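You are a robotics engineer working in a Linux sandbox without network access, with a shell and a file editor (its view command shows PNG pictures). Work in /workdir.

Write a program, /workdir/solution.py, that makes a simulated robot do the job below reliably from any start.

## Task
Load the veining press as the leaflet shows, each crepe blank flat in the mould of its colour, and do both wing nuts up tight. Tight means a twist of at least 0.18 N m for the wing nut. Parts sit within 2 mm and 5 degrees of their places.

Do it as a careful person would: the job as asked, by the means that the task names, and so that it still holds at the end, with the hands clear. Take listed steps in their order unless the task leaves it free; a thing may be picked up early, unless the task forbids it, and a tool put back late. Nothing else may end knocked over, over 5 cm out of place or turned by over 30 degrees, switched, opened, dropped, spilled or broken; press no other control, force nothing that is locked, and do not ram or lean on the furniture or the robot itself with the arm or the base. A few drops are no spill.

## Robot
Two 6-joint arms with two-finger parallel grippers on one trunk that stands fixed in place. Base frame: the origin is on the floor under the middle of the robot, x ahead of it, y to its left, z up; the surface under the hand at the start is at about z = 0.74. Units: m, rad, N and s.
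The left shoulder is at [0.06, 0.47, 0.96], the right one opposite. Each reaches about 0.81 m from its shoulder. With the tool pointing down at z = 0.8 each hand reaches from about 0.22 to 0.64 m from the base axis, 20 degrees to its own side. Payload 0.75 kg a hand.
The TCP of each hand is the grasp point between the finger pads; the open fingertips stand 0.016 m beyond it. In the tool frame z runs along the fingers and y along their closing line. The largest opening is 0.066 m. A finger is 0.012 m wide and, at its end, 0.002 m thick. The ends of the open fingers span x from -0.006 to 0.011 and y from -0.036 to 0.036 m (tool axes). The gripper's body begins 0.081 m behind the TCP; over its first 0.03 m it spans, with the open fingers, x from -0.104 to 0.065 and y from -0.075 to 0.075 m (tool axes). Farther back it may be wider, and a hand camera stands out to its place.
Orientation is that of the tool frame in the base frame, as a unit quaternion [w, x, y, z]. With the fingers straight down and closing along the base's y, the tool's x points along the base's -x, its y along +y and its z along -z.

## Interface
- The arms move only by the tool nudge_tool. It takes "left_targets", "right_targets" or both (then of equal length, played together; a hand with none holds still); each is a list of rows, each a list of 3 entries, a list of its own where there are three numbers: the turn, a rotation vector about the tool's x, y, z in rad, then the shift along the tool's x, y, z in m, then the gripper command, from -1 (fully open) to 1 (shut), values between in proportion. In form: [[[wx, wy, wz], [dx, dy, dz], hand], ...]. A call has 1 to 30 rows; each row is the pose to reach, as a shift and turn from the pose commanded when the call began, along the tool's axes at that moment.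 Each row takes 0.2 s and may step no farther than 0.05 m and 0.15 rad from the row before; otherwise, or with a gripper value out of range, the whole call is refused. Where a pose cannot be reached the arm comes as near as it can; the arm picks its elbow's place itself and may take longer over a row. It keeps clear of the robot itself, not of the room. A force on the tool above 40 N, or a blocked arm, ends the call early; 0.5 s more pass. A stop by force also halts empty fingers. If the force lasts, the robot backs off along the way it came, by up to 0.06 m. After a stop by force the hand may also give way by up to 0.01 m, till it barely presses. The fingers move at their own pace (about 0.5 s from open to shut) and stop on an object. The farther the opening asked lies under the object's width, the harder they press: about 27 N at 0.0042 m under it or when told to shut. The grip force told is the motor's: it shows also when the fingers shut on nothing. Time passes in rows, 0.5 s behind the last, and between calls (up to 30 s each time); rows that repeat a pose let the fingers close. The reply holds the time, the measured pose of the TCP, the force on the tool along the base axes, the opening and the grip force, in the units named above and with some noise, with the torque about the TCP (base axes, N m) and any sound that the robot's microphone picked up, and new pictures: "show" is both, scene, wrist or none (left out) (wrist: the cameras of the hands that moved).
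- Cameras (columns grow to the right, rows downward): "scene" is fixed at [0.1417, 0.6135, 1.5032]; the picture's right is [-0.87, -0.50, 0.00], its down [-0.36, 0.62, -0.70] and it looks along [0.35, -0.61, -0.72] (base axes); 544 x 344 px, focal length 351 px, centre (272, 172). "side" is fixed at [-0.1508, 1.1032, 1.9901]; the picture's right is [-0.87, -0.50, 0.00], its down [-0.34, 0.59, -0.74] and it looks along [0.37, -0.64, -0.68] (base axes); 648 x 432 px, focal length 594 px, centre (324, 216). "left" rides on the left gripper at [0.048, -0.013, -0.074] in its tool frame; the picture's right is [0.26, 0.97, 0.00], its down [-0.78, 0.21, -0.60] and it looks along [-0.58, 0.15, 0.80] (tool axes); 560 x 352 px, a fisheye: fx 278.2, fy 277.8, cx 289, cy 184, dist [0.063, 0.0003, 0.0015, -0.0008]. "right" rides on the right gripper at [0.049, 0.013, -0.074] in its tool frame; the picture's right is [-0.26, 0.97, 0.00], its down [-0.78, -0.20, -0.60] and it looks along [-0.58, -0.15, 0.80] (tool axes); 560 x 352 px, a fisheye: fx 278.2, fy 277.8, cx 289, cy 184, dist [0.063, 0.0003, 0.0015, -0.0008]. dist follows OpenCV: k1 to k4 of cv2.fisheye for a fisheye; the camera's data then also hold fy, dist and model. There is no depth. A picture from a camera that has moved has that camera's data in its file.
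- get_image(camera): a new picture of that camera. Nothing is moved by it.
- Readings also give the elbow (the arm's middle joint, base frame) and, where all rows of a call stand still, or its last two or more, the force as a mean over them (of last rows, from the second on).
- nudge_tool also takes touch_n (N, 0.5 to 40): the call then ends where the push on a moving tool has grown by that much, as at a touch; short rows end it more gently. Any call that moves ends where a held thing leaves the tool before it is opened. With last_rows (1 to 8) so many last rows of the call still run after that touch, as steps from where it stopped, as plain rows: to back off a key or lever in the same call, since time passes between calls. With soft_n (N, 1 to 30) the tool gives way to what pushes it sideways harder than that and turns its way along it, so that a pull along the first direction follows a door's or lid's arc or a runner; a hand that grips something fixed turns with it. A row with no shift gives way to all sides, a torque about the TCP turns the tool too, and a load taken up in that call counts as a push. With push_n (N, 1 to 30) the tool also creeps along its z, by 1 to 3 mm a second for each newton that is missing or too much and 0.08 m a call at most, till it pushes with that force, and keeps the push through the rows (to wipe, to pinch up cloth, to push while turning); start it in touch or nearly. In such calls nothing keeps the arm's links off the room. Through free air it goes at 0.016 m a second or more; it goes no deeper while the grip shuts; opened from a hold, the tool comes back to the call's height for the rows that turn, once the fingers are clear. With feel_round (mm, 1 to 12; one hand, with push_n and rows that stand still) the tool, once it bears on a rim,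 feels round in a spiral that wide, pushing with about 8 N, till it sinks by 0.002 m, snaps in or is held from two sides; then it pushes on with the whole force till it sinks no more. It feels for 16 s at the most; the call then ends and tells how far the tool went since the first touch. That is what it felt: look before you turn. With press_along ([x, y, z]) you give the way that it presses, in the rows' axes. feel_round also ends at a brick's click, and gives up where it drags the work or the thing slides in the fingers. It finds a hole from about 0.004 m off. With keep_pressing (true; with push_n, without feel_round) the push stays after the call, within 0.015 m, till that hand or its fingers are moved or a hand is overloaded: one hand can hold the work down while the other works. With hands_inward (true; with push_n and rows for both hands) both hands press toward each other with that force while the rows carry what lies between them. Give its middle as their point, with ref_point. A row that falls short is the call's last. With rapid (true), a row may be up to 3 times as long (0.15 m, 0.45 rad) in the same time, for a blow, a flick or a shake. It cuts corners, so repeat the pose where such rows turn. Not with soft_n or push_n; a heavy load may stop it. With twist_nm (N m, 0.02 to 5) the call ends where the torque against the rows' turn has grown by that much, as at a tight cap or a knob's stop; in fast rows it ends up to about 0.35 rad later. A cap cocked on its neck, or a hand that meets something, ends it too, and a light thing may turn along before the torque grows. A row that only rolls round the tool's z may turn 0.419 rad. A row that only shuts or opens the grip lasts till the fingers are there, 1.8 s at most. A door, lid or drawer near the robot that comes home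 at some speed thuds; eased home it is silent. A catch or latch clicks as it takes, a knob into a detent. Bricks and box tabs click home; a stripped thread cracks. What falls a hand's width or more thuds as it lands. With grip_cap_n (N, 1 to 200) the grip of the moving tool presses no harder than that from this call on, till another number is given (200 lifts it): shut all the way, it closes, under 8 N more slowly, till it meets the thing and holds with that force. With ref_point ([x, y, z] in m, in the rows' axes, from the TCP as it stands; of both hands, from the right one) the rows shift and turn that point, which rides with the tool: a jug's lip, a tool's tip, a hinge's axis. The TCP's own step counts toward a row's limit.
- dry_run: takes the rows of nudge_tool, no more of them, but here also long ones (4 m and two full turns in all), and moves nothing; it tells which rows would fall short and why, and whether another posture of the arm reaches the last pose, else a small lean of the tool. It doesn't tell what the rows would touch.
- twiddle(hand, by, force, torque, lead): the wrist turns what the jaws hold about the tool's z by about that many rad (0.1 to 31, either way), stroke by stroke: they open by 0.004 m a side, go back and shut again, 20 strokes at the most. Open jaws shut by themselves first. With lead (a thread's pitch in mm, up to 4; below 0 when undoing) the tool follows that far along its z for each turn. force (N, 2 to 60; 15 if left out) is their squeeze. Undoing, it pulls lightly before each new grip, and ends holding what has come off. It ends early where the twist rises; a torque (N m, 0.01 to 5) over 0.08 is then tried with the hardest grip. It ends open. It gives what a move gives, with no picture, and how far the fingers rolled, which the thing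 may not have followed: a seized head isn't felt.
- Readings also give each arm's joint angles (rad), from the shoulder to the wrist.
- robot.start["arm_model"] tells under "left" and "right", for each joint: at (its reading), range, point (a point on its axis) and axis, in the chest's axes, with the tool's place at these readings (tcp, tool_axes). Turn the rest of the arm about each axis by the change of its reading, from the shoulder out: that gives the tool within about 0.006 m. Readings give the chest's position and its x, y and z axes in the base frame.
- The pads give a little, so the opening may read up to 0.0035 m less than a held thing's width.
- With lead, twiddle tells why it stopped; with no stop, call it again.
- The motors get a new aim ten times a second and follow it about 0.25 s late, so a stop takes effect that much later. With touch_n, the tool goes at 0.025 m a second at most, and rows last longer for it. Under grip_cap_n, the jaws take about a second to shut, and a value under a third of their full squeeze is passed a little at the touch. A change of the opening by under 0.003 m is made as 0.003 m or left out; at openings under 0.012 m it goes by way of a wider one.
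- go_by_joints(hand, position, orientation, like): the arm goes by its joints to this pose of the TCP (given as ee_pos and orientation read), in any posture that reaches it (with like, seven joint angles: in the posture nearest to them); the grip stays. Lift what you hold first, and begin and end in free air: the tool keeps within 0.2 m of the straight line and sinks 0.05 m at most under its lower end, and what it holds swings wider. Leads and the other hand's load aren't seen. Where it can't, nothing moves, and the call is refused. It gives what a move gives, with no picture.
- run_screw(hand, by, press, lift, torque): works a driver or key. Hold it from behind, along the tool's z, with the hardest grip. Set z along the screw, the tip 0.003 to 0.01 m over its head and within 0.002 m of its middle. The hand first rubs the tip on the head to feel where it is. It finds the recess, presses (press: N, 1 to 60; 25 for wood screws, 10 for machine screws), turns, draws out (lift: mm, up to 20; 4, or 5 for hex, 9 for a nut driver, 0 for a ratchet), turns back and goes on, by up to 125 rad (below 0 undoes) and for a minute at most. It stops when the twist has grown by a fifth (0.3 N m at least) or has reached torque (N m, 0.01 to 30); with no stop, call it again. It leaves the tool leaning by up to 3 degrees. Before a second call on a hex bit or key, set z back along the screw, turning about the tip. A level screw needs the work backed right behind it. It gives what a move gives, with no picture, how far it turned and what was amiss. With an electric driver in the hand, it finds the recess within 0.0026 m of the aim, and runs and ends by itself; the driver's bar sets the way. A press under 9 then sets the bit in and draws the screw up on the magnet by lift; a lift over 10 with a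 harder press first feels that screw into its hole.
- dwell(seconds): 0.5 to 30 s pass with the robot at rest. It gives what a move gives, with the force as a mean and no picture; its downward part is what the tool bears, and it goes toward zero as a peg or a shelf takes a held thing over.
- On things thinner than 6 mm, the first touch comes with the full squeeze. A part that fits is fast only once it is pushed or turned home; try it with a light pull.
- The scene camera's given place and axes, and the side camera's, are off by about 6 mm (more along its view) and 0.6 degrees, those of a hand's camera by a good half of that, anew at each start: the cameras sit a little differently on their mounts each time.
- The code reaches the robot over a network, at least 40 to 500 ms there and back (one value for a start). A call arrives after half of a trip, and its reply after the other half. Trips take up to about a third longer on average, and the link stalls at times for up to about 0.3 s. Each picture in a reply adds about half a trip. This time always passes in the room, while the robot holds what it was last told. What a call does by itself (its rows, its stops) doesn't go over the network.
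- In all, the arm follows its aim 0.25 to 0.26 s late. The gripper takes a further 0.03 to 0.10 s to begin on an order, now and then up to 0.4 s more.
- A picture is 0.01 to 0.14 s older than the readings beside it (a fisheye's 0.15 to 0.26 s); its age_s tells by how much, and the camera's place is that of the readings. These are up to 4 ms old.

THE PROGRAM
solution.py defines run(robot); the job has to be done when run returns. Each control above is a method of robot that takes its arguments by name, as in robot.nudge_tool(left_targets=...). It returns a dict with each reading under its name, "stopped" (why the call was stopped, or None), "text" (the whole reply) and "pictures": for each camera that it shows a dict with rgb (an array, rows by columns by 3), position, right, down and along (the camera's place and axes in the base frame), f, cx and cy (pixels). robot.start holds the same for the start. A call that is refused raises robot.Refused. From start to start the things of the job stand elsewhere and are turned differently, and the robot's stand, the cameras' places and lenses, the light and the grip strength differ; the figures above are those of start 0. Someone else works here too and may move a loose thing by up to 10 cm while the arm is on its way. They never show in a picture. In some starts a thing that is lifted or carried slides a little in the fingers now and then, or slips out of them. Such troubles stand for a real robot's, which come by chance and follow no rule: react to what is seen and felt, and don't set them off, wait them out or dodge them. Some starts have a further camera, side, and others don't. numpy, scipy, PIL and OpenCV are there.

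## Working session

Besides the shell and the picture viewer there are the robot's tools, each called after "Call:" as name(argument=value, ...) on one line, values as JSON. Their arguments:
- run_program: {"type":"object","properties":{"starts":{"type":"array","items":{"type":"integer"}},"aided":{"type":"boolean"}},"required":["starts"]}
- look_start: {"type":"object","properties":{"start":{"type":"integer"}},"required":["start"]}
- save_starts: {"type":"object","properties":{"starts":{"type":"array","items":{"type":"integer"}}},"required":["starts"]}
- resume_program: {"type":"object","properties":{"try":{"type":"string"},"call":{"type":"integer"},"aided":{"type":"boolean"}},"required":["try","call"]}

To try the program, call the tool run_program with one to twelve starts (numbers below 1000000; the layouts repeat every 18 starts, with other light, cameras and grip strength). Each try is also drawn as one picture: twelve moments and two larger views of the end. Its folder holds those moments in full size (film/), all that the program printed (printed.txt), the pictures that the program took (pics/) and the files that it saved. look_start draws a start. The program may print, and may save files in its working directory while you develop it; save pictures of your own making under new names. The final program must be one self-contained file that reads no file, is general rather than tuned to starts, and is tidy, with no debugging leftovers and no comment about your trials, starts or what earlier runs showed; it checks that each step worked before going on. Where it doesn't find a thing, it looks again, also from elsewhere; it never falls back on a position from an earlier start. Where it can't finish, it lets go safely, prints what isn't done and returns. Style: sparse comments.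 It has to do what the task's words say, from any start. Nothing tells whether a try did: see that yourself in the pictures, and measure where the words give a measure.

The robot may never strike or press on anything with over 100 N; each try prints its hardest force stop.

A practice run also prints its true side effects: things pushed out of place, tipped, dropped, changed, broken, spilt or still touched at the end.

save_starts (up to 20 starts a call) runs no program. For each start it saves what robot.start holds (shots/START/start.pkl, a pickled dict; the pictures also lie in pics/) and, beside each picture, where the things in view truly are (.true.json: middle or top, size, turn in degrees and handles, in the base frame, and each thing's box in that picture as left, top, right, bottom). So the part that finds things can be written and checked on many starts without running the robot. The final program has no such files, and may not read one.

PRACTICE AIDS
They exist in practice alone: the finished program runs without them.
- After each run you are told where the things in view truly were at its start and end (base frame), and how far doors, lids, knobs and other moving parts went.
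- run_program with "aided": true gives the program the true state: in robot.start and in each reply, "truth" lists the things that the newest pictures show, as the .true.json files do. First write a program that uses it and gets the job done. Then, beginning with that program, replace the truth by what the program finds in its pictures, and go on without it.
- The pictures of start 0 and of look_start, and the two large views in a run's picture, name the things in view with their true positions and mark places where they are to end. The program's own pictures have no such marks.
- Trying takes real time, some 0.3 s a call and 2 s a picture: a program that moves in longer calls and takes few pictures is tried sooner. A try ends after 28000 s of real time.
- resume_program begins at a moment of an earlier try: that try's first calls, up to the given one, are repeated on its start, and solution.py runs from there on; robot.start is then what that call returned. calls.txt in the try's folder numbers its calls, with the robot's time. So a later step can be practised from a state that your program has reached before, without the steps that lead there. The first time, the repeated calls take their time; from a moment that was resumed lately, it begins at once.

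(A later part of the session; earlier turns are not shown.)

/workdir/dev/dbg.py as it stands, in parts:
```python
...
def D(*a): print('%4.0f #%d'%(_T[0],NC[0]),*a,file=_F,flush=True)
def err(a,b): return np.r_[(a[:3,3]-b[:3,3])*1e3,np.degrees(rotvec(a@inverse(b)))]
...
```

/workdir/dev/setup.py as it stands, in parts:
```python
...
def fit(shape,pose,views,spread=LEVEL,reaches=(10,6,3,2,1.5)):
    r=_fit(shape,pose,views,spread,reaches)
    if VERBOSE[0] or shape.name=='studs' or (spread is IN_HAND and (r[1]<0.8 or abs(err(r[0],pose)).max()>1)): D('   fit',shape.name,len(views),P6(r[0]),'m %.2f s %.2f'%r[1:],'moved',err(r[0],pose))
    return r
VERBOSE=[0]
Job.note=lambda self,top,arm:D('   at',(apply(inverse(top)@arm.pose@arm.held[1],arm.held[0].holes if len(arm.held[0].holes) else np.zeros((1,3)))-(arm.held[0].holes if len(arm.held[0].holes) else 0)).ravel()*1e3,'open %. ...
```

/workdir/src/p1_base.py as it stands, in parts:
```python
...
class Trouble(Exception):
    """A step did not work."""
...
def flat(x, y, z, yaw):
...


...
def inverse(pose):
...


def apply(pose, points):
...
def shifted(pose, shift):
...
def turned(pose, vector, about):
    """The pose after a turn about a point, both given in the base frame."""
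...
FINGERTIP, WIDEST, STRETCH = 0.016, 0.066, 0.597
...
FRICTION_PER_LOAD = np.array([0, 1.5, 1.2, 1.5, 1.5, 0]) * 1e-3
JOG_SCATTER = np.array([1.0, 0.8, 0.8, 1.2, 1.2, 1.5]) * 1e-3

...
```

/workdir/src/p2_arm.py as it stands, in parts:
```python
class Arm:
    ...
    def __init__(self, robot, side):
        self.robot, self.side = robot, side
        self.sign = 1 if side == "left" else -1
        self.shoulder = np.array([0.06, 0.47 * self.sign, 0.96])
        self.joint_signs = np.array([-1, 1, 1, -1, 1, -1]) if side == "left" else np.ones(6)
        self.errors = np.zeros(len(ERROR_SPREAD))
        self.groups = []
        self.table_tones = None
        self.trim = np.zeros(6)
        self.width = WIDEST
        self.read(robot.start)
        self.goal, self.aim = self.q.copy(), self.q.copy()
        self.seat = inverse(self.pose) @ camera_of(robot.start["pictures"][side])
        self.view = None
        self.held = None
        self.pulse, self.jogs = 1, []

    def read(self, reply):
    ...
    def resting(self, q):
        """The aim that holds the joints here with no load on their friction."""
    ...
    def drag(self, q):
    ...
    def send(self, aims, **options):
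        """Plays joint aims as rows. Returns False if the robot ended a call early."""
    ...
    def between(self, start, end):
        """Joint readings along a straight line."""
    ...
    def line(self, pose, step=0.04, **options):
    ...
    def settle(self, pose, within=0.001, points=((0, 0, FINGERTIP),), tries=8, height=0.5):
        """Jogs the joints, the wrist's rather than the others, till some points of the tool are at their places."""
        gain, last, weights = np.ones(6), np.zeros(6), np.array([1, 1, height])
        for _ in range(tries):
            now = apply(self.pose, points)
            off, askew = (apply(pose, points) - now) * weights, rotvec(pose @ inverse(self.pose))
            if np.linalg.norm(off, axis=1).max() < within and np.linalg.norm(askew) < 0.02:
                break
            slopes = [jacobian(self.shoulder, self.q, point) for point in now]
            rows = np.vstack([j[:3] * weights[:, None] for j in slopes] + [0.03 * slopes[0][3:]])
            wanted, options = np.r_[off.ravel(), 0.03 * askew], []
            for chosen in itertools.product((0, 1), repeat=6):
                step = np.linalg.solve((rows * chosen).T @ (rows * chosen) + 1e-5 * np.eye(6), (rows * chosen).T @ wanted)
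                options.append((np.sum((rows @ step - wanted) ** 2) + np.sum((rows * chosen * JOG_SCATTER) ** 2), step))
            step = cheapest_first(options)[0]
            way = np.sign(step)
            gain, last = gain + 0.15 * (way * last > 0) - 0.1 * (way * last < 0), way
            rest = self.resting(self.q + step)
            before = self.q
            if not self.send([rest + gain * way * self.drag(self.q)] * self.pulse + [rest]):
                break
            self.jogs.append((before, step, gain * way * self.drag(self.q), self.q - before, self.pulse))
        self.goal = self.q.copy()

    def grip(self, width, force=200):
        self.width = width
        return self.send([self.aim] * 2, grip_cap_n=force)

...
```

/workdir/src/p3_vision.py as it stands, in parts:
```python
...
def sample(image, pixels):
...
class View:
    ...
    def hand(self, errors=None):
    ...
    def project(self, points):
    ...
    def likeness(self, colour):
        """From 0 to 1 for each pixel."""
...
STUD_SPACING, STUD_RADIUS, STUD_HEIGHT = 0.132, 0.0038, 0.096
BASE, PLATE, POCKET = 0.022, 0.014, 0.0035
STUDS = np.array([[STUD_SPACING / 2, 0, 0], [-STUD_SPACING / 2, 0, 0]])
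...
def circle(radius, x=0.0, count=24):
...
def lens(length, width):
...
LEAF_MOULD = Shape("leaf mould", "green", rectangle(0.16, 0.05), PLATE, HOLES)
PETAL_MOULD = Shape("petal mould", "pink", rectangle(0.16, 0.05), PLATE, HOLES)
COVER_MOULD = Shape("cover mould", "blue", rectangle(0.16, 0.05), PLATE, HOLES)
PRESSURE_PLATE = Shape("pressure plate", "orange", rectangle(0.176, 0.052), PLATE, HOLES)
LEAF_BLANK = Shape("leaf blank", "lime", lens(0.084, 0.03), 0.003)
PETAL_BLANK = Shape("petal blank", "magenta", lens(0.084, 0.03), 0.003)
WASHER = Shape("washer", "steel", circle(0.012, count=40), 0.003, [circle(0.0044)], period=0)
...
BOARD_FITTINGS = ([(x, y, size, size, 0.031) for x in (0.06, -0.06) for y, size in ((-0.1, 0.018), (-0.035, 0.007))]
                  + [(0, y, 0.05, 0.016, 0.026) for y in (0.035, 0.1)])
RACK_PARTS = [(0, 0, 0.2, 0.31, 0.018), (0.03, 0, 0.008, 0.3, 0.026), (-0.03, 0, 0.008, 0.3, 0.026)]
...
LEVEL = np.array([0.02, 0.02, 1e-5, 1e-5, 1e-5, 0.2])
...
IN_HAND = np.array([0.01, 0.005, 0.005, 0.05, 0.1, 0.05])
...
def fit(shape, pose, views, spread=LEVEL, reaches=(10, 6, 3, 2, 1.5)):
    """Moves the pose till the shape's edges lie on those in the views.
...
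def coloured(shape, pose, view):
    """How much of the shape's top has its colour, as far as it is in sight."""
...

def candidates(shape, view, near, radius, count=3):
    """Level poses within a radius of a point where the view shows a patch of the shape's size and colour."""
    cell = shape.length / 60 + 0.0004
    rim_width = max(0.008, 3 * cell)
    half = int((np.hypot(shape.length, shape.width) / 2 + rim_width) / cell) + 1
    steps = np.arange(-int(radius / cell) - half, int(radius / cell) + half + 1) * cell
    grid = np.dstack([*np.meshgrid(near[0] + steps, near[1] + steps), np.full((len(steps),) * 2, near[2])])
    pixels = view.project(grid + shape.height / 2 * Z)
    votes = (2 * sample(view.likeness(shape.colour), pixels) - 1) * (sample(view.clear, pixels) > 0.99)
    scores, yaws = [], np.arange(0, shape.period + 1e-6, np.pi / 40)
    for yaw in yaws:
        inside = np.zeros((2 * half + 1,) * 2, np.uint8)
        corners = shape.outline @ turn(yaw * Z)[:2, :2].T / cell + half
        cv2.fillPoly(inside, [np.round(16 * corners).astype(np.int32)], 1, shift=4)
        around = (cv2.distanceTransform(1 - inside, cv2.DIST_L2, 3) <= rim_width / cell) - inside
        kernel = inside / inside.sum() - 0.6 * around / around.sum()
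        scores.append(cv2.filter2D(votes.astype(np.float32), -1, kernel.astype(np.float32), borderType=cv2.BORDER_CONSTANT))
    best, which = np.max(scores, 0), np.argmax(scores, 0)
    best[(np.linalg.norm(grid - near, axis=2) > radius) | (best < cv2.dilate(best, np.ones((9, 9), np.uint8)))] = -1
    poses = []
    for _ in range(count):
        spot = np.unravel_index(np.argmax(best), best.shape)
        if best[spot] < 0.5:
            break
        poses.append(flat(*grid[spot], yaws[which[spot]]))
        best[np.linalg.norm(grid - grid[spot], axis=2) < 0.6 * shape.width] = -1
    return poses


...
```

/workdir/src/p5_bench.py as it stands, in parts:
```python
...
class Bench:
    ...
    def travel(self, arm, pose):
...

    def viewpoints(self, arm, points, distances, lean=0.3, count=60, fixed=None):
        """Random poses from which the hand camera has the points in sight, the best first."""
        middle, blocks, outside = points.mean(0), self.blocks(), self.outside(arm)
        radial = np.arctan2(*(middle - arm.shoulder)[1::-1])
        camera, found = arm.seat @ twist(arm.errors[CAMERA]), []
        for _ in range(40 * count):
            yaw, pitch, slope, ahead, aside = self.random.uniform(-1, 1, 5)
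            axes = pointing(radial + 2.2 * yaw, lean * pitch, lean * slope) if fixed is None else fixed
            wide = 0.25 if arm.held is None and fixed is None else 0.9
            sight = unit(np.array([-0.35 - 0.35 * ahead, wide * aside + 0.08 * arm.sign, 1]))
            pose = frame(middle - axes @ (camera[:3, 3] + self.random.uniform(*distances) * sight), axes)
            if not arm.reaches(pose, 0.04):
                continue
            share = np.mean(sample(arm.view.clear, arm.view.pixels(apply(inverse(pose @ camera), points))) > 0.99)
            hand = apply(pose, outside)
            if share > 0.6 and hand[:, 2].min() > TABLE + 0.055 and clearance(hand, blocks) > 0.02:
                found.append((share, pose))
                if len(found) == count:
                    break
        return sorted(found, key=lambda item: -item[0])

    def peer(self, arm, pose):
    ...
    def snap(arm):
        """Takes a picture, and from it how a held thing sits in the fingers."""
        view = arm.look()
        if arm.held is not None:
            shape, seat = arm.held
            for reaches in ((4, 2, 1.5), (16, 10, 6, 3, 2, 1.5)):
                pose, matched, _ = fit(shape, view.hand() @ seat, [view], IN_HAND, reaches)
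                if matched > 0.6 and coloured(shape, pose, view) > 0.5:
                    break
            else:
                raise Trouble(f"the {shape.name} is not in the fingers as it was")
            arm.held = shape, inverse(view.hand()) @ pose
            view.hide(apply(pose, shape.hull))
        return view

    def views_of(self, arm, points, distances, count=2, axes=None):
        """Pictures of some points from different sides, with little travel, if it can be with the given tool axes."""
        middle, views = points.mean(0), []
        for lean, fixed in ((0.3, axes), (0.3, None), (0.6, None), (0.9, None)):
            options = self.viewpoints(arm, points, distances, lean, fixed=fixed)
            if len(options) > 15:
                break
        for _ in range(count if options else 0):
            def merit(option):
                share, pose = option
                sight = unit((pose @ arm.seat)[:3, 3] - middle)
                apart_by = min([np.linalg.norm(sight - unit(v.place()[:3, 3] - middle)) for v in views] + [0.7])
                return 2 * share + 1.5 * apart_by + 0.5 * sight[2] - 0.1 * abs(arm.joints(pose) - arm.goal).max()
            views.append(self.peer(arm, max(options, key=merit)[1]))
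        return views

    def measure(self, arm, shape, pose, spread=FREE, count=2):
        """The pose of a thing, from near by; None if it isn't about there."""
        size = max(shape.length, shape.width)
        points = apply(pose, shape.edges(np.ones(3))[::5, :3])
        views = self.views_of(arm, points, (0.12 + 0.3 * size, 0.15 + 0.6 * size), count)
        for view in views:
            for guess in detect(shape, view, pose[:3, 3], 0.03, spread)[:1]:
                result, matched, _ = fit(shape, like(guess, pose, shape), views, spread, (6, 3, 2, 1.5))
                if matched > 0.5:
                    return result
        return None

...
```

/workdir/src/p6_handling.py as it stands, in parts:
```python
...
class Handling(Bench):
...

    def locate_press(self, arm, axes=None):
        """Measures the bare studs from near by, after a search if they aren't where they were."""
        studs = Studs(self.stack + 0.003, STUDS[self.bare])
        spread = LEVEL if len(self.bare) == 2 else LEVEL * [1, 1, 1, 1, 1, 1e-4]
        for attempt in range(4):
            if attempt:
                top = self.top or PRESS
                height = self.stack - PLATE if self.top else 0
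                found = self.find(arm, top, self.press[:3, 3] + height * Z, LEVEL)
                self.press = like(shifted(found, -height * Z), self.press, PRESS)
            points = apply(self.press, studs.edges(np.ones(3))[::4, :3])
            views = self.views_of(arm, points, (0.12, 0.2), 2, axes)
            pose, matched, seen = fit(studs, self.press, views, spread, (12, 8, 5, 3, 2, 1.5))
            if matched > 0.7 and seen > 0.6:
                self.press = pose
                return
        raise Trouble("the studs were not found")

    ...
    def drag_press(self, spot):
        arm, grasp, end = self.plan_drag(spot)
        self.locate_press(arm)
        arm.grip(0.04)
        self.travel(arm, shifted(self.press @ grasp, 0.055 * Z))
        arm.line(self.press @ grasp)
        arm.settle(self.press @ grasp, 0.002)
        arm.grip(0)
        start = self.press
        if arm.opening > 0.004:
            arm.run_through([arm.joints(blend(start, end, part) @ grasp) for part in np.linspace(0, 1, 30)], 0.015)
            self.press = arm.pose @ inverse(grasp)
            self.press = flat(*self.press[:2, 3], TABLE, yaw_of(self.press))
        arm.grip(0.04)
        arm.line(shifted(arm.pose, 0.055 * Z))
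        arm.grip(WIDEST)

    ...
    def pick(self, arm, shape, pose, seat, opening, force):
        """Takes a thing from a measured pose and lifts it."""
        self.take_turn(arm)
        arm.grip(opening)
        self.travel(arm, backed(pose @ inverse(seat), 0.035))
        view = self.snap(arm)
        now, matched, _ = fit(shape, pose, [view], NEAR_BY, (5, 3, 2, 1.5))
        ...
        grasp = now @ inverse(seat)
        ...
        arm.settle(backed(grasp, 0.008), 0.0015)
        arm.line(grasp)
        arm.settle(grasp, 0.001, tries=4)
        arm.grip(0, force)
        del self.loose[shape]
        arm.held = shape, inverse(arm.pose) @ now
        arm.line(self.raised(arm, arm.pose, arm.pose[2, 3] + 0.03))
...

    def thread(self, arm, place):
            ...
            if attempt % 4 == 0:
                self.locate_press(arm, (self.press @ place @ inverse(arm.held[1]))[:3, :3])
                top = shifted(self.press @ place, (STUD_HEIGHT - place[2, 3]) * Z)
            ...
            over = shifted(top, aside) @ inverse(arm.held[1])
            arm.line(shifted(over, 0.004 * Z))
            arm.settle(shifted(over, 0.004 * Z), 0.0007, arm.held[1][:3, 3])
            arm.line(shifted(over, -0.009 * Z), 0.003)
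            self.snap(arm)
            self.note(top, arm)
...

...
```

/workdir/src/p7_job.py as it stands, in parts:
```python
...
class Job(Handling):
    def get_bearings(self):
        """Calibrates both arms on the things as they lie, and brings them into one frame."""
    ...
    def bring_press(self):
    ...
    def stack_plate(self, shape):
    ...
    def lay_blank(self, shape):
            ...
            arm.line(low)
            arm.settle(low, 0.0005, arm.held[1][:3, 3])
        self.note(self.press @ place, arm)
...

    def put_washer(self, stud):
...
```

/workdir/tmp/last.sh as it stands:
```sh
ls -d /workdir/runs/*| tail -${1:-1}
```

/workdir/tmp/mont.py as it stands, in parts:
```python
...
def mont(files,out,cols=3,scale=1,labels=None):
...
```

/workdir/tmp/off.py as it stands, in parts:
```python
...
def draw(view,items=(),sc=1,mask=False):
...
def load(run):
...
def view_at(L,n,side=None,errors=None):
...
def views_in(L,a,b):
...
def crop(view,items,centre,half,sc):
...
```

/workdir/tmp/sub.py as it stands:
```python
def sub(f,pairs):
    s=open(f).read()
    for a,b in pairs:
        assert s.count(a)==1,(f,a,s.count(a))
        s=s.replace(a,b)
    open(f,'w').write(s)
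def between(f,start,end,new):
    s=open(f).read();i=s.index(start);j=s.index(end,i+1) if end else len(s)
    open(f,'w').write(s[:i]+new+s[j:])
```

```bash
cd /workdir && python3 - <<'E'
exec(open('/workdir/tmp/sub.py').read())
sub('src/p2_arm.py',[('        self.pulse, self.jogs = 1, []\n',''),
('''            rest = self.resting(self.q + step)
            before = self.q
            if not self.send([rest + gain * way * self.drag(self.q)] * self.pulse + [rest]):
                break
            self.jogs.append((before, step, gain * way * self.drag(self.q), self.q - before, self.pulse))
''','''            goal = self.q + step
            if not self.send([self.resting(goal) + gain * way * self.drag(goal), self.resting(goal)]):
                break
            self.trim += 0.1 * abs(way) * np.clip(self.q - goal, -0.005, 0.005)
'''),
('gain, last, weights = np.ones(6), np.zeros(6)','gain, last, weights = np.array([1, 1.25, 1, 1, 1, 1]), np.zeros(6)'),
])
sub('src/p1_base.py',[('np.array([1.0, 0.8, 0.8, 1.2, 1.2, 1.5]) * 1e-3','np.array([1.2, 1.5, 1.8, 1.2, 1.2, 1.2]) * 1e-3')])
sub('src/p3_vision.py',[('''def candidates(''','''def held_pose(shape, view, seat):
    """Where a held thing is, also if it has slid or tipped between the pads; None if it isn't seen there."""
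    best, middle = (0, None), np.array([0, 0, FINGERTIP - 0.005])
    slides = itertools.product((0, 0.003, 0.007), (0, 0.004, -0.004), (0, 1, -1, 2, -2, 4, -4))
    for down, along, tip in sorted(slides, key=lambda s: s[0] + abs(s[1]) + 0.002 * abs(s[2])):
        guess = shifted(turned(seat, tip * 0.004 / shape.length * Y, middle), (along, 0, down))
        pose, matched, seen = fit(shape, view.hand() @ guess, [view], IN_HAND, (6, 3, 2, 1.5))
        if matched > best[0] and seen > 0.25 and coloured(shape, pose, view) > 0.5:
            best = matched, pose
            if matched > 0.87:
                break
    return best[1] if best[0] > 0.6 else None


def candidates(''')])
between('src/p5_bench.py','            for reaches in ((4, 2, 1.5)','            arm.held = shape,','''            pose = held_pose(shape, view, seat)
            if pose is None:
                raise Trouble(f"the {shape.name} is not in the fingers as it was")
''')
sub('src/p5_bench.py',[('count=60, fixed=None','count=60'),(' if fixed is None else fixed',''),(' and fixed is None',''),
('''count=2, axes=None):
        """Pictures of some points from different sides, with little travel, if it can be with the given tool axes."""''','''count=2):
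        """Pictures of some points from different sides, with little travel."""'''),
('for lean, fixed in ((0.3, axes), (0.3, None), (0.6, None), (0.9, None)):','for lean in (0.3, 0.6, 0.9):'),(', lean, fixed=fixed)',', lean)')])
sub('src/p6_handling.py',[('def locate_press(self, arm, axes=None)','def locate_press(self, arm)'),('(0.12, 0.2), 2, axes)','(0.12, 0.2))'),
('self.locate_press(arm, (self.press @ place @ inverse(arm.held[1]))[:3, :3])','self.locate_press(arm)'),
('''            arm.line(shifted(over, 0.004 * Z))
            arm.settle(shifted(over, 0.004 * Z), 0.0007, arm.held[1][:3, 3])
            arm.line(shifted(over, -0.009 * Z), 0.003)
''','''            arm.line(shifted(over, 0.004 * Z))
            arm.settle(shifted(over, 0.004 * Z), 0.0005, apply(arm.held[1], shape.holes), 5, 0.25)
            arm.line(shifted(arm.pose, (over[2, 3] - 0.008 - arm.pose[2, 3]) * Z), 0.003)
'''),
('''        arm.line(grasp)
        arm.settle(grasp, 0.001, tries=4)
''','''        arm.line(grasp)
        arm.settle(grasp, 0.0012, tries=4, height=1)
''')])
sub('src/p7_job.py',[('self.locate_press(arm, (self.press @ place @ inverse(arm.held[1]))[:3, :3])','self.locate_press(arm)'),
('arm.settle(low, 0.0005, arm.held[1][:3, 3])','arm.settle(low, 0.0005 + height / 5, [arm.held[1][:3, 3]], 8, 0.4)')])
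sub('dev/setup.py',[("or (spread is IN_HAND and (r[1]<0.8 or abs(err(r[0],pose)).max()>1))",""),
("VERBOSE=[0]","""VERBOSE=[0]
_hp=held_pose
def held_pose(shape,view,seat):
    p=_hp(shape,view,seat)
    if p is None: D('   held: LOST');return p
    m=fit(shape,p,[view],IN_HAND,(1.5,))[1];e=err(inverse(view.hand())@p,seat)
    if m<0.87 or abs(e).max()>1: D('   held',shape.name,'m %.2f'%m,'moved',e)
    return p""")])
E
./build.sh dev/dbg.py dev/setup.py dev/e12.py
```

```text
(no output)
```

Call:
run_program(starts=[0])

```text
start 0: the program ran to its end; ended at 548 s after 224 calls; force stops 0; side effects: none; picture: runs/018_start0/film.png
truly, at the start (base frame, m): veining press base middle [0.572, 0.012, 0.788], turned 27.0 degrees; leaf mould middle [0.555, 0.334, 0.773], turned -81.0 degrees; wired leaf blank middle [0.673, -0.246, 0.767], turned -100.0 degrees; petal mould middle [0.405, 0.311, 0.773], turned -81.0 degrees; wired petal blank middle [0.609, -0.234, 0.767], turned -100.0 degrees; cover mould middle [0.63, 0.346, 0.773], turned -81.0 degrees; pressure plate middle [0.48, 0.322, 0.773], turned -81.0 degrees; thick washer middle [0.487, -0.152, 0.767], turned -100.0 degrees; thick washer middle [0.466, -0.27, 0.767], turned -100.0 degrees; wing nut middle [0.637, -0.146, 0.766], turned -91.0 degrees; wing nut middle [0.545, -0.324, 0.766], turned 115.0 degrees; blank board middle [0.575, -0.228, 0.755], turned -100.0 degrees; blue linen napkin middle [0.527, -0.51, 0.76], its own corners [[0.514, -0.512, 0.741], [0.455, -0.566, 0.741], [0.544, -0.542, 0.787], [0.643, -0.487, 0.741]], 16% lying open
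truly, at the end (base frame, m): veining press base middle [0.326, -0.022, 0.788], turned 9.0 degrees; leaf mould middle [0.326, -0.022, 0.769], turned -171.0 degrees; wired leaf blank middle [0.325, -0.023, 0.773], turned -172.0 degrees; petal mould middle [0.405, 0.311, 0.773], turned -81.0 degrees; wired petal blank middle [0.609, -0.234, 0.767], turned -100.0 degrees; cover mould middle [0.63, 0.346, 0.773], turned -81.0 degrees; pressure plate middle [0.48, 0.322, 0.773], turned -81.0 degrees; thick washer middle [0.487, -0.152, 0.767], turned -100.0 degrees; thick washer middle [0.466, -0.27, 0.767], turned -100.0 degrees; wing nut middle [0.637, -0.149, 0.766], turned -90.0 degrees; wing nut middle [0.526, -0.34, 0.75], turned -156.0 degrees; mould board middle [0.517, 0.328, 0.753], turned -81.0 degrees; blank board middle [0.575, -0.228, 0.755], turned -100.0 degrees; yellow t-shirt middle [0.568, 0.668, 0.775], its own corners (two of the hem, then the upper outer ends) [[0.628, 0.693, 0.741], [0.578, 0.646, 0.741], [0.464, 0.68, 0.742], [0.544, 0.708, 0.741]], the middle of its top edge [0.553, 0.689, 0.817], 17% lying open
```

```bash
cd /workdir && tail -n +9 $(sh tmp/last.sh)/dbg.txt | cut -c1-200
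```

```text
 339 #134 calibrate right ['(323.0 -23.3 740.0 yaw 8.8 tilt 0.0)'] typ 0.20 [-0.    0.46 -2.19 -0.71 15.69 -8.97] [0.49 1.97 2.38]
 389 #153 calibrate left ['(322.8 -23.4 740.0 yaw 8.8 tilt 0.0)'] typ 0.21 [  0.02 -12.42   2.18   1.7  -38.76 -25.83] [ 1.84  0.97 12.39]
 405 #157 measure left leaf mould -> (551.4 333.7 765.9 yaw 98.8 tilt 1.0)
 405 #157 choose_seat left leaf mould -> pos [ 1.6   0.   12.92] toolz [-0.1  0.  -1. ] tooly [0. 1. 0.]
 424 #168 pick left leaf mould -> None
 438 #173    fit studs 2 (323.1 -23.7 740.0 yaw 8.7 tilt 0.0) m 0.94 s 0.92 moved [ 0.33 -0.21 -0.    0.    0.   -0.15]
 449 #179    at [-0.33  0.85 -9.68 -0.33  1.43 -9.87] open 49.3
 456 #182 measure left leaf mould -> None
 475 #187 measure right leaf blank -> (669.9 -246.0 765.1 yaw -99.6 tilt 1.5)
 475 #187 choose_seat right leaf blank -> pos [ 8.99 -0.9  11.21] toolz [-0.56  0.06 -0.83] tooly [-0.1 -1.   0. ]
 494 #200    held leaf blank m 0.65 moved [ 0.23 -0.64 -0.74  1.27  2.61 -1.08]
 494 #200 pick right leaf blank -> None
 502 #203    held leaf blank m 0.70 moved [ 0.34  0.01 -0.43 -0.6  -0.11  0.18]
 506 #205    held leaf blank m 0.72 moved [-0.29  0.01  0.39  0.23 -0.06  0.06]
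 506 #205    fit studs 2 (322.8 -22.9 740.0 yaw 8.8 tilt 0.0) m 0.96 s 1.00 moved [-0.34  0.78 -0.   -0.   -0.    0.12]
 514 #208    held leaf blank m 0.72 moved [ 0.02 -0.1   0.6   0.29 -0.16 -0.72]
 517 #210    held leaf blank m 0.76 moved [ 0.17  0.16 -0.63  0.02  0.49  0.65]
 521 #213    at [ 0.15  0.06 11.14] open 29.8
 539 #220 measure right leaf blank -> (323.3 -23.4 771.4 yaw -172.1 tilt 0.5)
 548 #224 measure right leaf mould -> (322.9 -22.8 761.9 yaw 9.0 tilt 0.5)
 548 #224 measure left petal mould -> None
 548 #224 find left petal mould TROUBLE the petal mould was not found
 548 #224 Traceback (most recent call last):
  File "solution.py", line 1188, in run
    try: f(robot)
         ~^^^^^^^
  File "solution.py", line 1216, in run
    J.stack_plate(LEAF_MOULD);J.lay_blank(LEAF_BLANK);J.stack_plate(PETAL_MOULD);J.lay_blank(PETAL_BLANK)
                                                      ~~~~~~~~~~~~~^^^^^^^^^^^^^
  File "solution.py", line 1125, in stack_plate
    place = self.fetch(arm, shape, plate_seats(), WIDEST, 200, [flat(0, 0, self.stack, yaw) for yaw in (0, np.pi)])
  File "solution.py", line 1111, in fetch
    pose = self.find(arm, shape, self.loose[shape][:3, 3])
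  File "solution.py", line 1181, in g
    try: r=f(self,*a,**k)
           ~^^^^^^^^^^^^^
  File "solution.py", line 877, in find
    raise Trouble(f"the {shape.name} was not found")
<run_path>.Trouble: the petal mould was not found

 548 #224 cpu 67
```

View /workdir/runs/018_start0/film.png

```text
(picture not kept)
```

```bash
cd /workdir && cat > tmp/t9.py <<'E'
exec(open('/workdir/tmp/off.py').read())
L=load('last')
print([v['n'] for v in L['views'] if v['side']=='right'])
V=[view_at(L,n,'right') for n in(20,45,185,191,200,220)]
mont([draw(v) for v in V],'tmp/m1.png',3,labels=['%d %.4f'%(v.n,v.opening) for v in V])
E
python3 tmp/t9.py
```

```text
[0, 5, 7, 9, 11, 13, 15, 17, 19, 21, 23, 25, 26, 28, 29, 31, 33, 35, 37, 38, 40, 42, 44, 45, 47, 49, 50, 106, 107, 109, 110, 120, 122, 124, 126, 128, 130, 132, 134, 185, 187, 190, 191, 200, 202, 203, 205, 207, 208, 210, 218, 220, 222, 224]
```

View /workdir/tmp/m1.png

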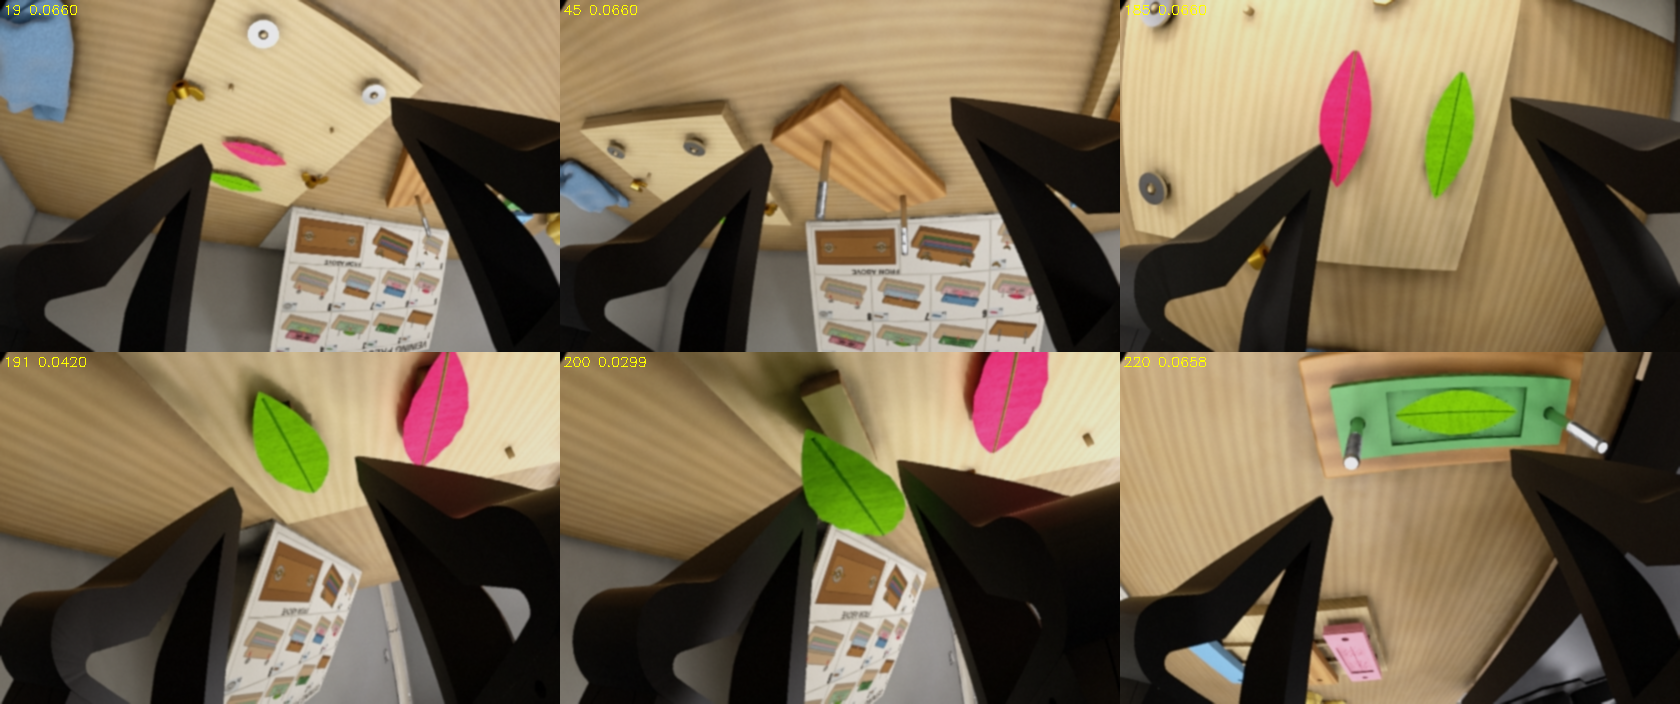

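```bash
cd /workdir && cat > tmp/t11.py <<'E'
exec(open('/workdir/tmp/off.py').read())
L=load('last');e=view_at(L,187).arm.errors
ims=[]
for sh,P,ns in((LEAF_BLANK,flat(.6699,-.246,.766,np.radians(-99.6)),(185,187,191)),(PETAL_BLANK,flat(.606,-.235,.766,np.radians(-99.6)),(185,187,191)),(LEAF_BLANK,flat(.3233,-.0234,.7714,np.radians(-172.1)),(218,220,222))):
    V=[view_at(L,n,'right') for n in ns];P,m,s=fit(sh,P,V,LEVEL);print(P[:3,3]*1e3,m)
    for v in V:
        g=np.dstack([*np.meshgrid(np.arange(-50,50,.2)*1e-3,np.arange(-22,22,.2)*1e-3),np.full((220,500),.003)])
        im=np.clip(sample(v.image,v.project(apply(P,g)))[...,::-1]*170,0,255).astype(np.uint8)
        for p in sh.rims: im[int(round(p[1]/2e-4+110)),int(round(p[0]/2e-4+250))]=(255,0,0)
        ims.append(im)
        lk=sample(v.likeness(sh.colour),v.project(apply(P,g)))
        print(np.round([lk[:,int(x*5+250)].sum()*.2 for x in range(-42,43,6)],1))
mont(ims,'tmp/m1.png',3)
E
python3 tmp/t11.py
```

```text
[ 669.59 -246.51  766.  ] 0.7440476190476191
[ 0.   8.4 14.6 19.7 23.6 26.6 27.9 28.7 27.4 26.1 22.7 18.6 13.   6.4  0. ]
[ 0.   5.7 13.1 18.4 23.2 26.4 27.9 29.  27.9 26.5 23.9 20.1 16.2  9.8  0.9]
[ 0.   0.2 10.7 17.2 22.  26.  27.8 28.9 28.  26.5 23.8 20.6 16.8 11.6  4.3]
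[ 606.04 -234.73  766.  ] 0.7272727272727273
[ 0.   6.8 13.  17.9 22.2 25.1 27.1 27.5 26.7 24.8 21.6 15.8 10.7  6.9  0. ]
[ 0.   0.   0.   0.   8.2 18.2 27.  27.5 27.8 25.9 23.3 19.4 14.2  8.2  2.1]
[ 0.   0.2  8.6 14.2 20.1 23.  26.2 27.  27.5 26.  23.2 20.5 14.  10.   0. ]
[323.37 -23.44 771.4 ] 0.9047619047619048
[ 0.   7.8 14.2 19.5 23.8 27.3 29.2 30.4 29.4 27.7 24.5 20.  15.1  8.7  0. ]
[ 0.   8.8 15.  19.9 24.5 27.4 30.3 31.1 30.6 27.7 24.1 19.7 14.1  7.6  0. ]
[ 0.   8.4 14.7 19.6 24.  27.2 29.7 30.8 30.1 27.9 24.5 20.1 14.4  8.4  0. ]
```

View /workdir/tmp/m1.png

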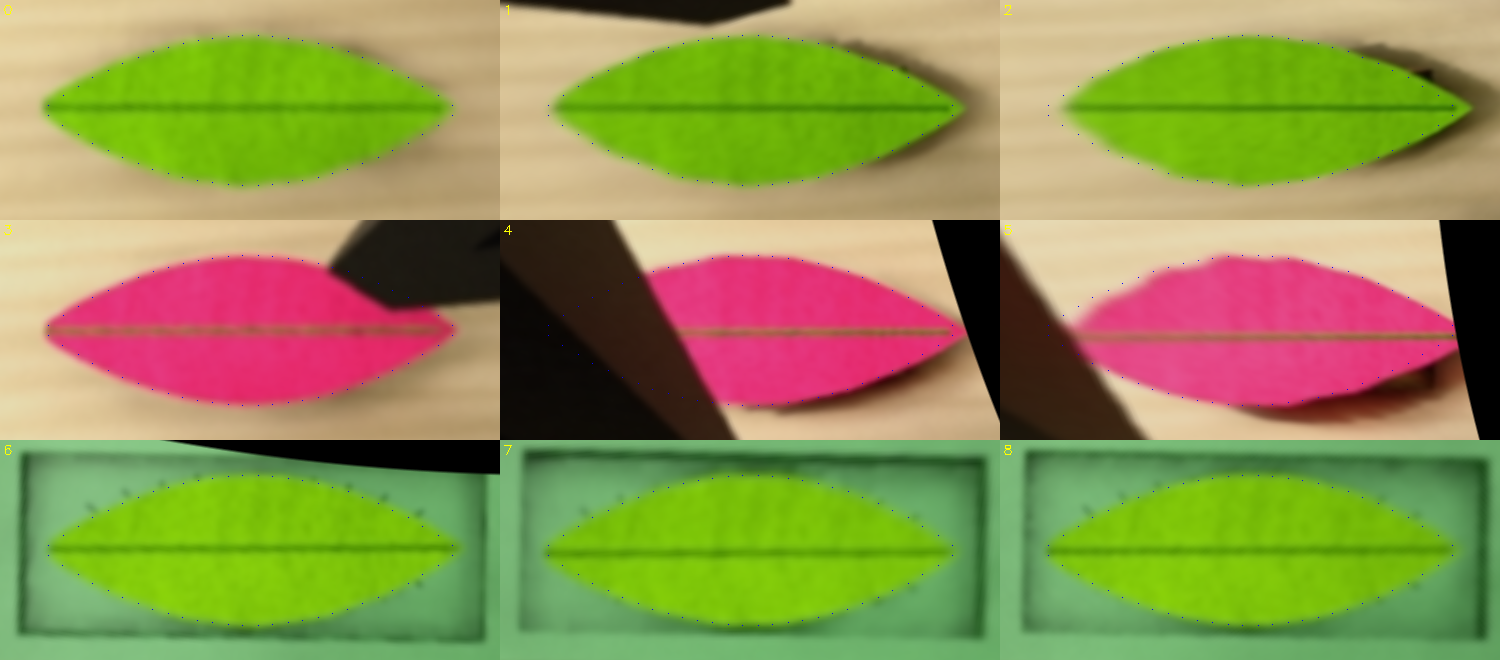

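```bash
cd /workdir && python3 - <<'E'
exec(open('/workdir/tmp/sub.py').read())
sub('src/p3_vision.py',[('0.022, 0.014, 0.0035','0.022, 0.014, 0.004'),('"lime", lens(0.084, 0.03), 0.003','"lime", lens(0.084, 0.03), 0.0018'),('"magenta", lens(0.084, 0.03), 0.003','"magenta", lens(0.084, 0.03), 0.0018'),
('for y in (0.035, 0.1)]','for y in (0.035, 0.1)]'),('(0, y, 0.05, 0.016, 0.026)','(0, y, 0.062, 0.013, 0.026)')])
sub('src/p2_arm.py',[('        self.width = width\n        return','        self.width, self.view = width, None\n        return')])
sub('src/p5_bench.py',[('''        middle, blocks, outside = points.mean(0)''','''        if arm.view is None:
            self.snap(arm)
        middle, blocks, outside = points.mean(0)''')])
E
cat > dev/e14.py <<'E'
@guarded
def run(robot):
    J=Job(robot)
    J.get_bearings()
    for t in robot.start['truth']:
        if t['name']=='wing nut':
            n=NC[0];pts=np.array(t['centre'])+np.c_[circle(0.03,count=8),np.zeros(8)]
            opts=J.viewpoints(J.right,pts,(0.10,0.14),0.6,100)[:60];ch=[opts[0][1]]
            eye=lambda p:(p@J.right.seat)[:3,3]
            while len(ch)<7: ch.append(max((o[1] for o in opts),key=lambda p:min(np.linalg.norm(eye(p)-eye(c)) for c in ch)))
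            for p in ch: J.peer(J.right,p)
            D('nut',t,n,NC[0])
    J.bring_press()
    J.stack_plate(LEAF_MOULD);J.lay_blank(LEAF_BLANK);J.stack_plate(PETAL_MOULD);J.lay_blank(PETAL_BLANK)
    J.stack_plate(COVER_MOULD);J.stack_plate(PRESSURE_PLATE);J.put_washer(0);J.put_washer(1)
E
./build.sh dev/dbg.py dev/setup.py dev/e14.py
```

```text
(no output)
```

Call:
run_program(starts=[1], aided=true)

```text
start 1: the program ran to its end; ended at 617 s after 260 calls; force stops 0; side effects: none; picture: runs/019_start1/film.png
truly, at the start (base frame, m): veining press base middle [0.534, 0.103, 0.788], turned -11.0 degrees; leaf mould middle [0.564, 0.377, 0.773], turned -86.0 degrees; wired leaf blank middle [0.682, -0.205, 0.767], turned -90.0 degrees; petal mould middle [0.412, 0.366, 0.773], turned -86.0 degrees; wired petal blank middle [0.617, -0.205, 0.767], turned -90.0 degrees; cover mould middle [0.64, 0.383, 0.773], turned -86.0 degrees; pressure plate middle [0.488, 0.371, 0.773], turned -86.0 degrees; thick washer middle [0.481, -0.145, 0.767], turned -90.0 degrees; thick washer middle [0.482, -0.265, 0.767], turned -90.0 degrees; wing nut middle [0.532, -0.089, 0.75], turned 25.0 degrees; wing nut middle [0.51, -0.302, 0.766], turned -11.0 degrees; blank board middle [0.582, -0.205, 0.755], turned -90.0 degrees; blue linen napkin middle [0.527, -0.51, 0.76], its own corners [[0.515, -0.512, 0.741], [0.455, -0.566, 0.741], [0.544, -0.542, 0.787], [0.643, -0.487, 0.741]], 16% lying open
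truly, at the end (base frame, m): veining press base middle [0.337, 0.008, 0.788], turned -2.0 degrees; leaf mould middle [0.564, 0.377, 0.773], turned -86.0 degrees; wired leaf blank middle [0.682, -0.205, 0.767], turned -90.0 degrees; petal mould middle [0.412, 0.366, 0.773], turned -86.0 degrees; wired petal blank middle [0.617, -0.205, 0.767], turned -90.0 degrees; cover mould middle [0.64, 0.383, 0.773], turned -86.0 degrees; pressure plate middle [0.488, 0.371, 0.773], turned -86.0 degrees; thick washer middle [0.481, -0.145, 0.767], turned -90.0 degrees; thick washer middle [0.482, -0.265, 0.767], turned -90.0 degrees; wing nut middle [0.532, -0.089, 0.75], turned 25.0 degrees; wing nut middle [0.51, -0.302, 0.766], turned -11.0 degrees; blue linen napkin middle [0.527, -0.51, 0.76], its own corners [[0.515, -0.512, 0.741], [0.455, -0.566, 0.741], [0.544, -0.542, 0.787], [0.643, -0.487, 0.741]], 16% lying open; blank board middle [0.582, -0.205, 0.755], turned -90.0 degrees
```

```bash
cd /workdir && tail -n +7 $(sh tmp/last.sh)/dbg.txt | cut -c1-200
```

```text
 460 #203 nut {'name': 'wing nut', 'centre': [0.532, -0.089, 0.75], 'size': [0.039, 0.016, 0.021], 'yaw': 25.0, 'tilt': 0, 'foot_top_z': [0.74, 0.761]} 183 203
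 505 #219 nut {'name': 'wing nut', 'centre': [0.51, -0.302, 0.766], 'size': [0.039, 0.016, 0.021], 'yaw': -11.0, 'tilt': 90, 'foot_top_z': [0.758, 0.774]} 203 219
 531 #224    fit studs 2 (534.1 104.6 740.0 yaw 168.2 tilt 0.0) m 0.77 s 1.00 moved [-0.11  0.02 -0.    0.   -0.   -0.82]
 549 #232 drag_press  -> None
 596 #253 calibrate right ['(336.7 9.0 740.0 yaw 178.6 tilt 0.0)'] typ 0.20 [ -0.    -2.71   2.45  14.42 -13.52  46.03] [ 0.25  0.45 -0.06]
 616 #259   STOP left None ["left hand out of reach, approached as far as the arm can: row 19 (row 19: the arm would meet the robot's body; short by 0.003 m and 0.017 rad)"]
 617 #260 Traceback (most recent call last):
  File "solution.py", line 1190, in run
    try: f(robot)
         ~^^^^^^^
  File "solution.py", line 1226, in run
    J.bring_press()
    ~~~~~~~~~~~~~^^
  File "solution.py", line 1107, in bring_press
    self.press, = self.calibrate(arm, [PRESS], self.press[:3, 3], 7)
                  ~~~~~~~~~~~~~~^^^^^^^^^^^^^^^^^^^^^^^^^^^^^^^^^^^^
  File "solution.py", line 1198, in _c
    r=_cal(self,arm,*a);D('calibrate',arm.side,[P6(p) for p in r],'typ %.2f'%arm.typical,arm.errors[:6]*1e3,arm.errors[17:20]*1e3);return r
  File "solution.py", line 895, in calibrate
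    views = [self.peer(arm, options[k]) for k in sorted(chosen, key=lambda k: joints[k, 5])]
             ~~~~~~~~~^^^^^^^^^^^^^^^^^
  File "solution.py", line 820, in peer
    self.travel(arm, pose)
    ~~~~~~~~~~~^^^^^^^^^^^
  File "solution.py", line 772, in travel
    self.move(arm, pose)
    ~~~~~~~~~^^^^^^^^^^^
  File "solution.py", line 785, in move
    raise Trouble(f"the {arm.side} arm was stopped on its way")
<run_path>.Trouble: the left arm was stopped on its way

 617 #260 cpu 43
```

```bash
cd /workdir && head -n 7 $(sh tmp/last.sh)/dbg.txt | cut -c1-200; cat > tmp/t9.py <<'E'
exec(open('/workdir/tmp/off.py').read())
L=load('last')
for v in views_in(L,254,260): print(v.n,v.q,v.hand()[:3,3],v.hand()[:3,2])
V=views_in(L,184,219);print([v.n for v in V])
ims=[crop(v,[],[0.532,-0.089,0.75] if v.n<=203 else [0.51,-0.302,0.766],65,3) for v in V if v.n!=184]
mont(ims[:15],'tmp/m1.png',5,0.85)
E
python3 tmp/t9.py; sed -n 255,262p $(sh tmp/last.sh)/calls.txt
```

```text
  66 #35 calibrate right ['(583.0 -202.7 740.0 yaw 90.5 tilt 0.0)'] typ 0.11 [  0.    -3.9    3.43  14.81 -13.84  46.22] [-0.    0.48 -0.41]
 152 #73 calibrate right ['(534.2 104.6 740.0 yaw 169.0 tilt 0.0)'] typ 0.17 [  0.    -2.82   2.66  14.66 -13.75  46.36] [-0.    0.42 -0.92]
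 222 #102 calibrate left ['(408.7 361.6 766.0 yaw 93.9 tilt 0.0)', '(560.3 371.8 766.0 yaw 93.9 tilt 0.0)', '(635.9 377.0 766.0 yaw 93.9 tilt 0.0)'] typ 0.19 [ -0.    -3.19   0.22 -29.26  13.84  25.65
 402 #177 calibrate left ['(528.6 97.5 740.0 yaw 168.4 tilt 0.0)'] typ 0.21 [ -0.01  -4.81   0.63 -29.26  14.13  25.61] [ 0.64 -1.76  3.29]
 417 #183 measure left pressure plate -> (490.3 373.7 765.8 yaw 93.9 tilt 0.4)
 417 #183 find left pressure plate -> (490.3 373.7 765.8 yaw 93.9 tilt 0.4)
 460 #203 nut {'name': 'wing nut', 'centre': [0.532, -0.089, 0.75], 'size': [0.039, 0.016, 0.021], 'yaw': 25.0, 'tilt': 0, 'foot_top_z': [0.74, 0.761]} 183 203
255 [-0.25 -0.26  2.05  0.03  1.34 -0.28] [0.33 0.41 1.  ] [-0.  0. -1.]
258 [-0.97  0.54  0.94 -0.08  1.77 -0.05] [0.32 0.07 1.02] [-0.16  0.03 -0.99]
[187, 189, 192, 195, 198, 200, 203, 205, 208, 210, 212, 215, 217, 219]
255 601.6 s nudge_tool
256 606.5 s nudge_tool
257 610.2 s nudge_tool
258 611.1 s nudge_tool
259 616.0 s nudge_tool
260 616.9 s go_by_joints
```

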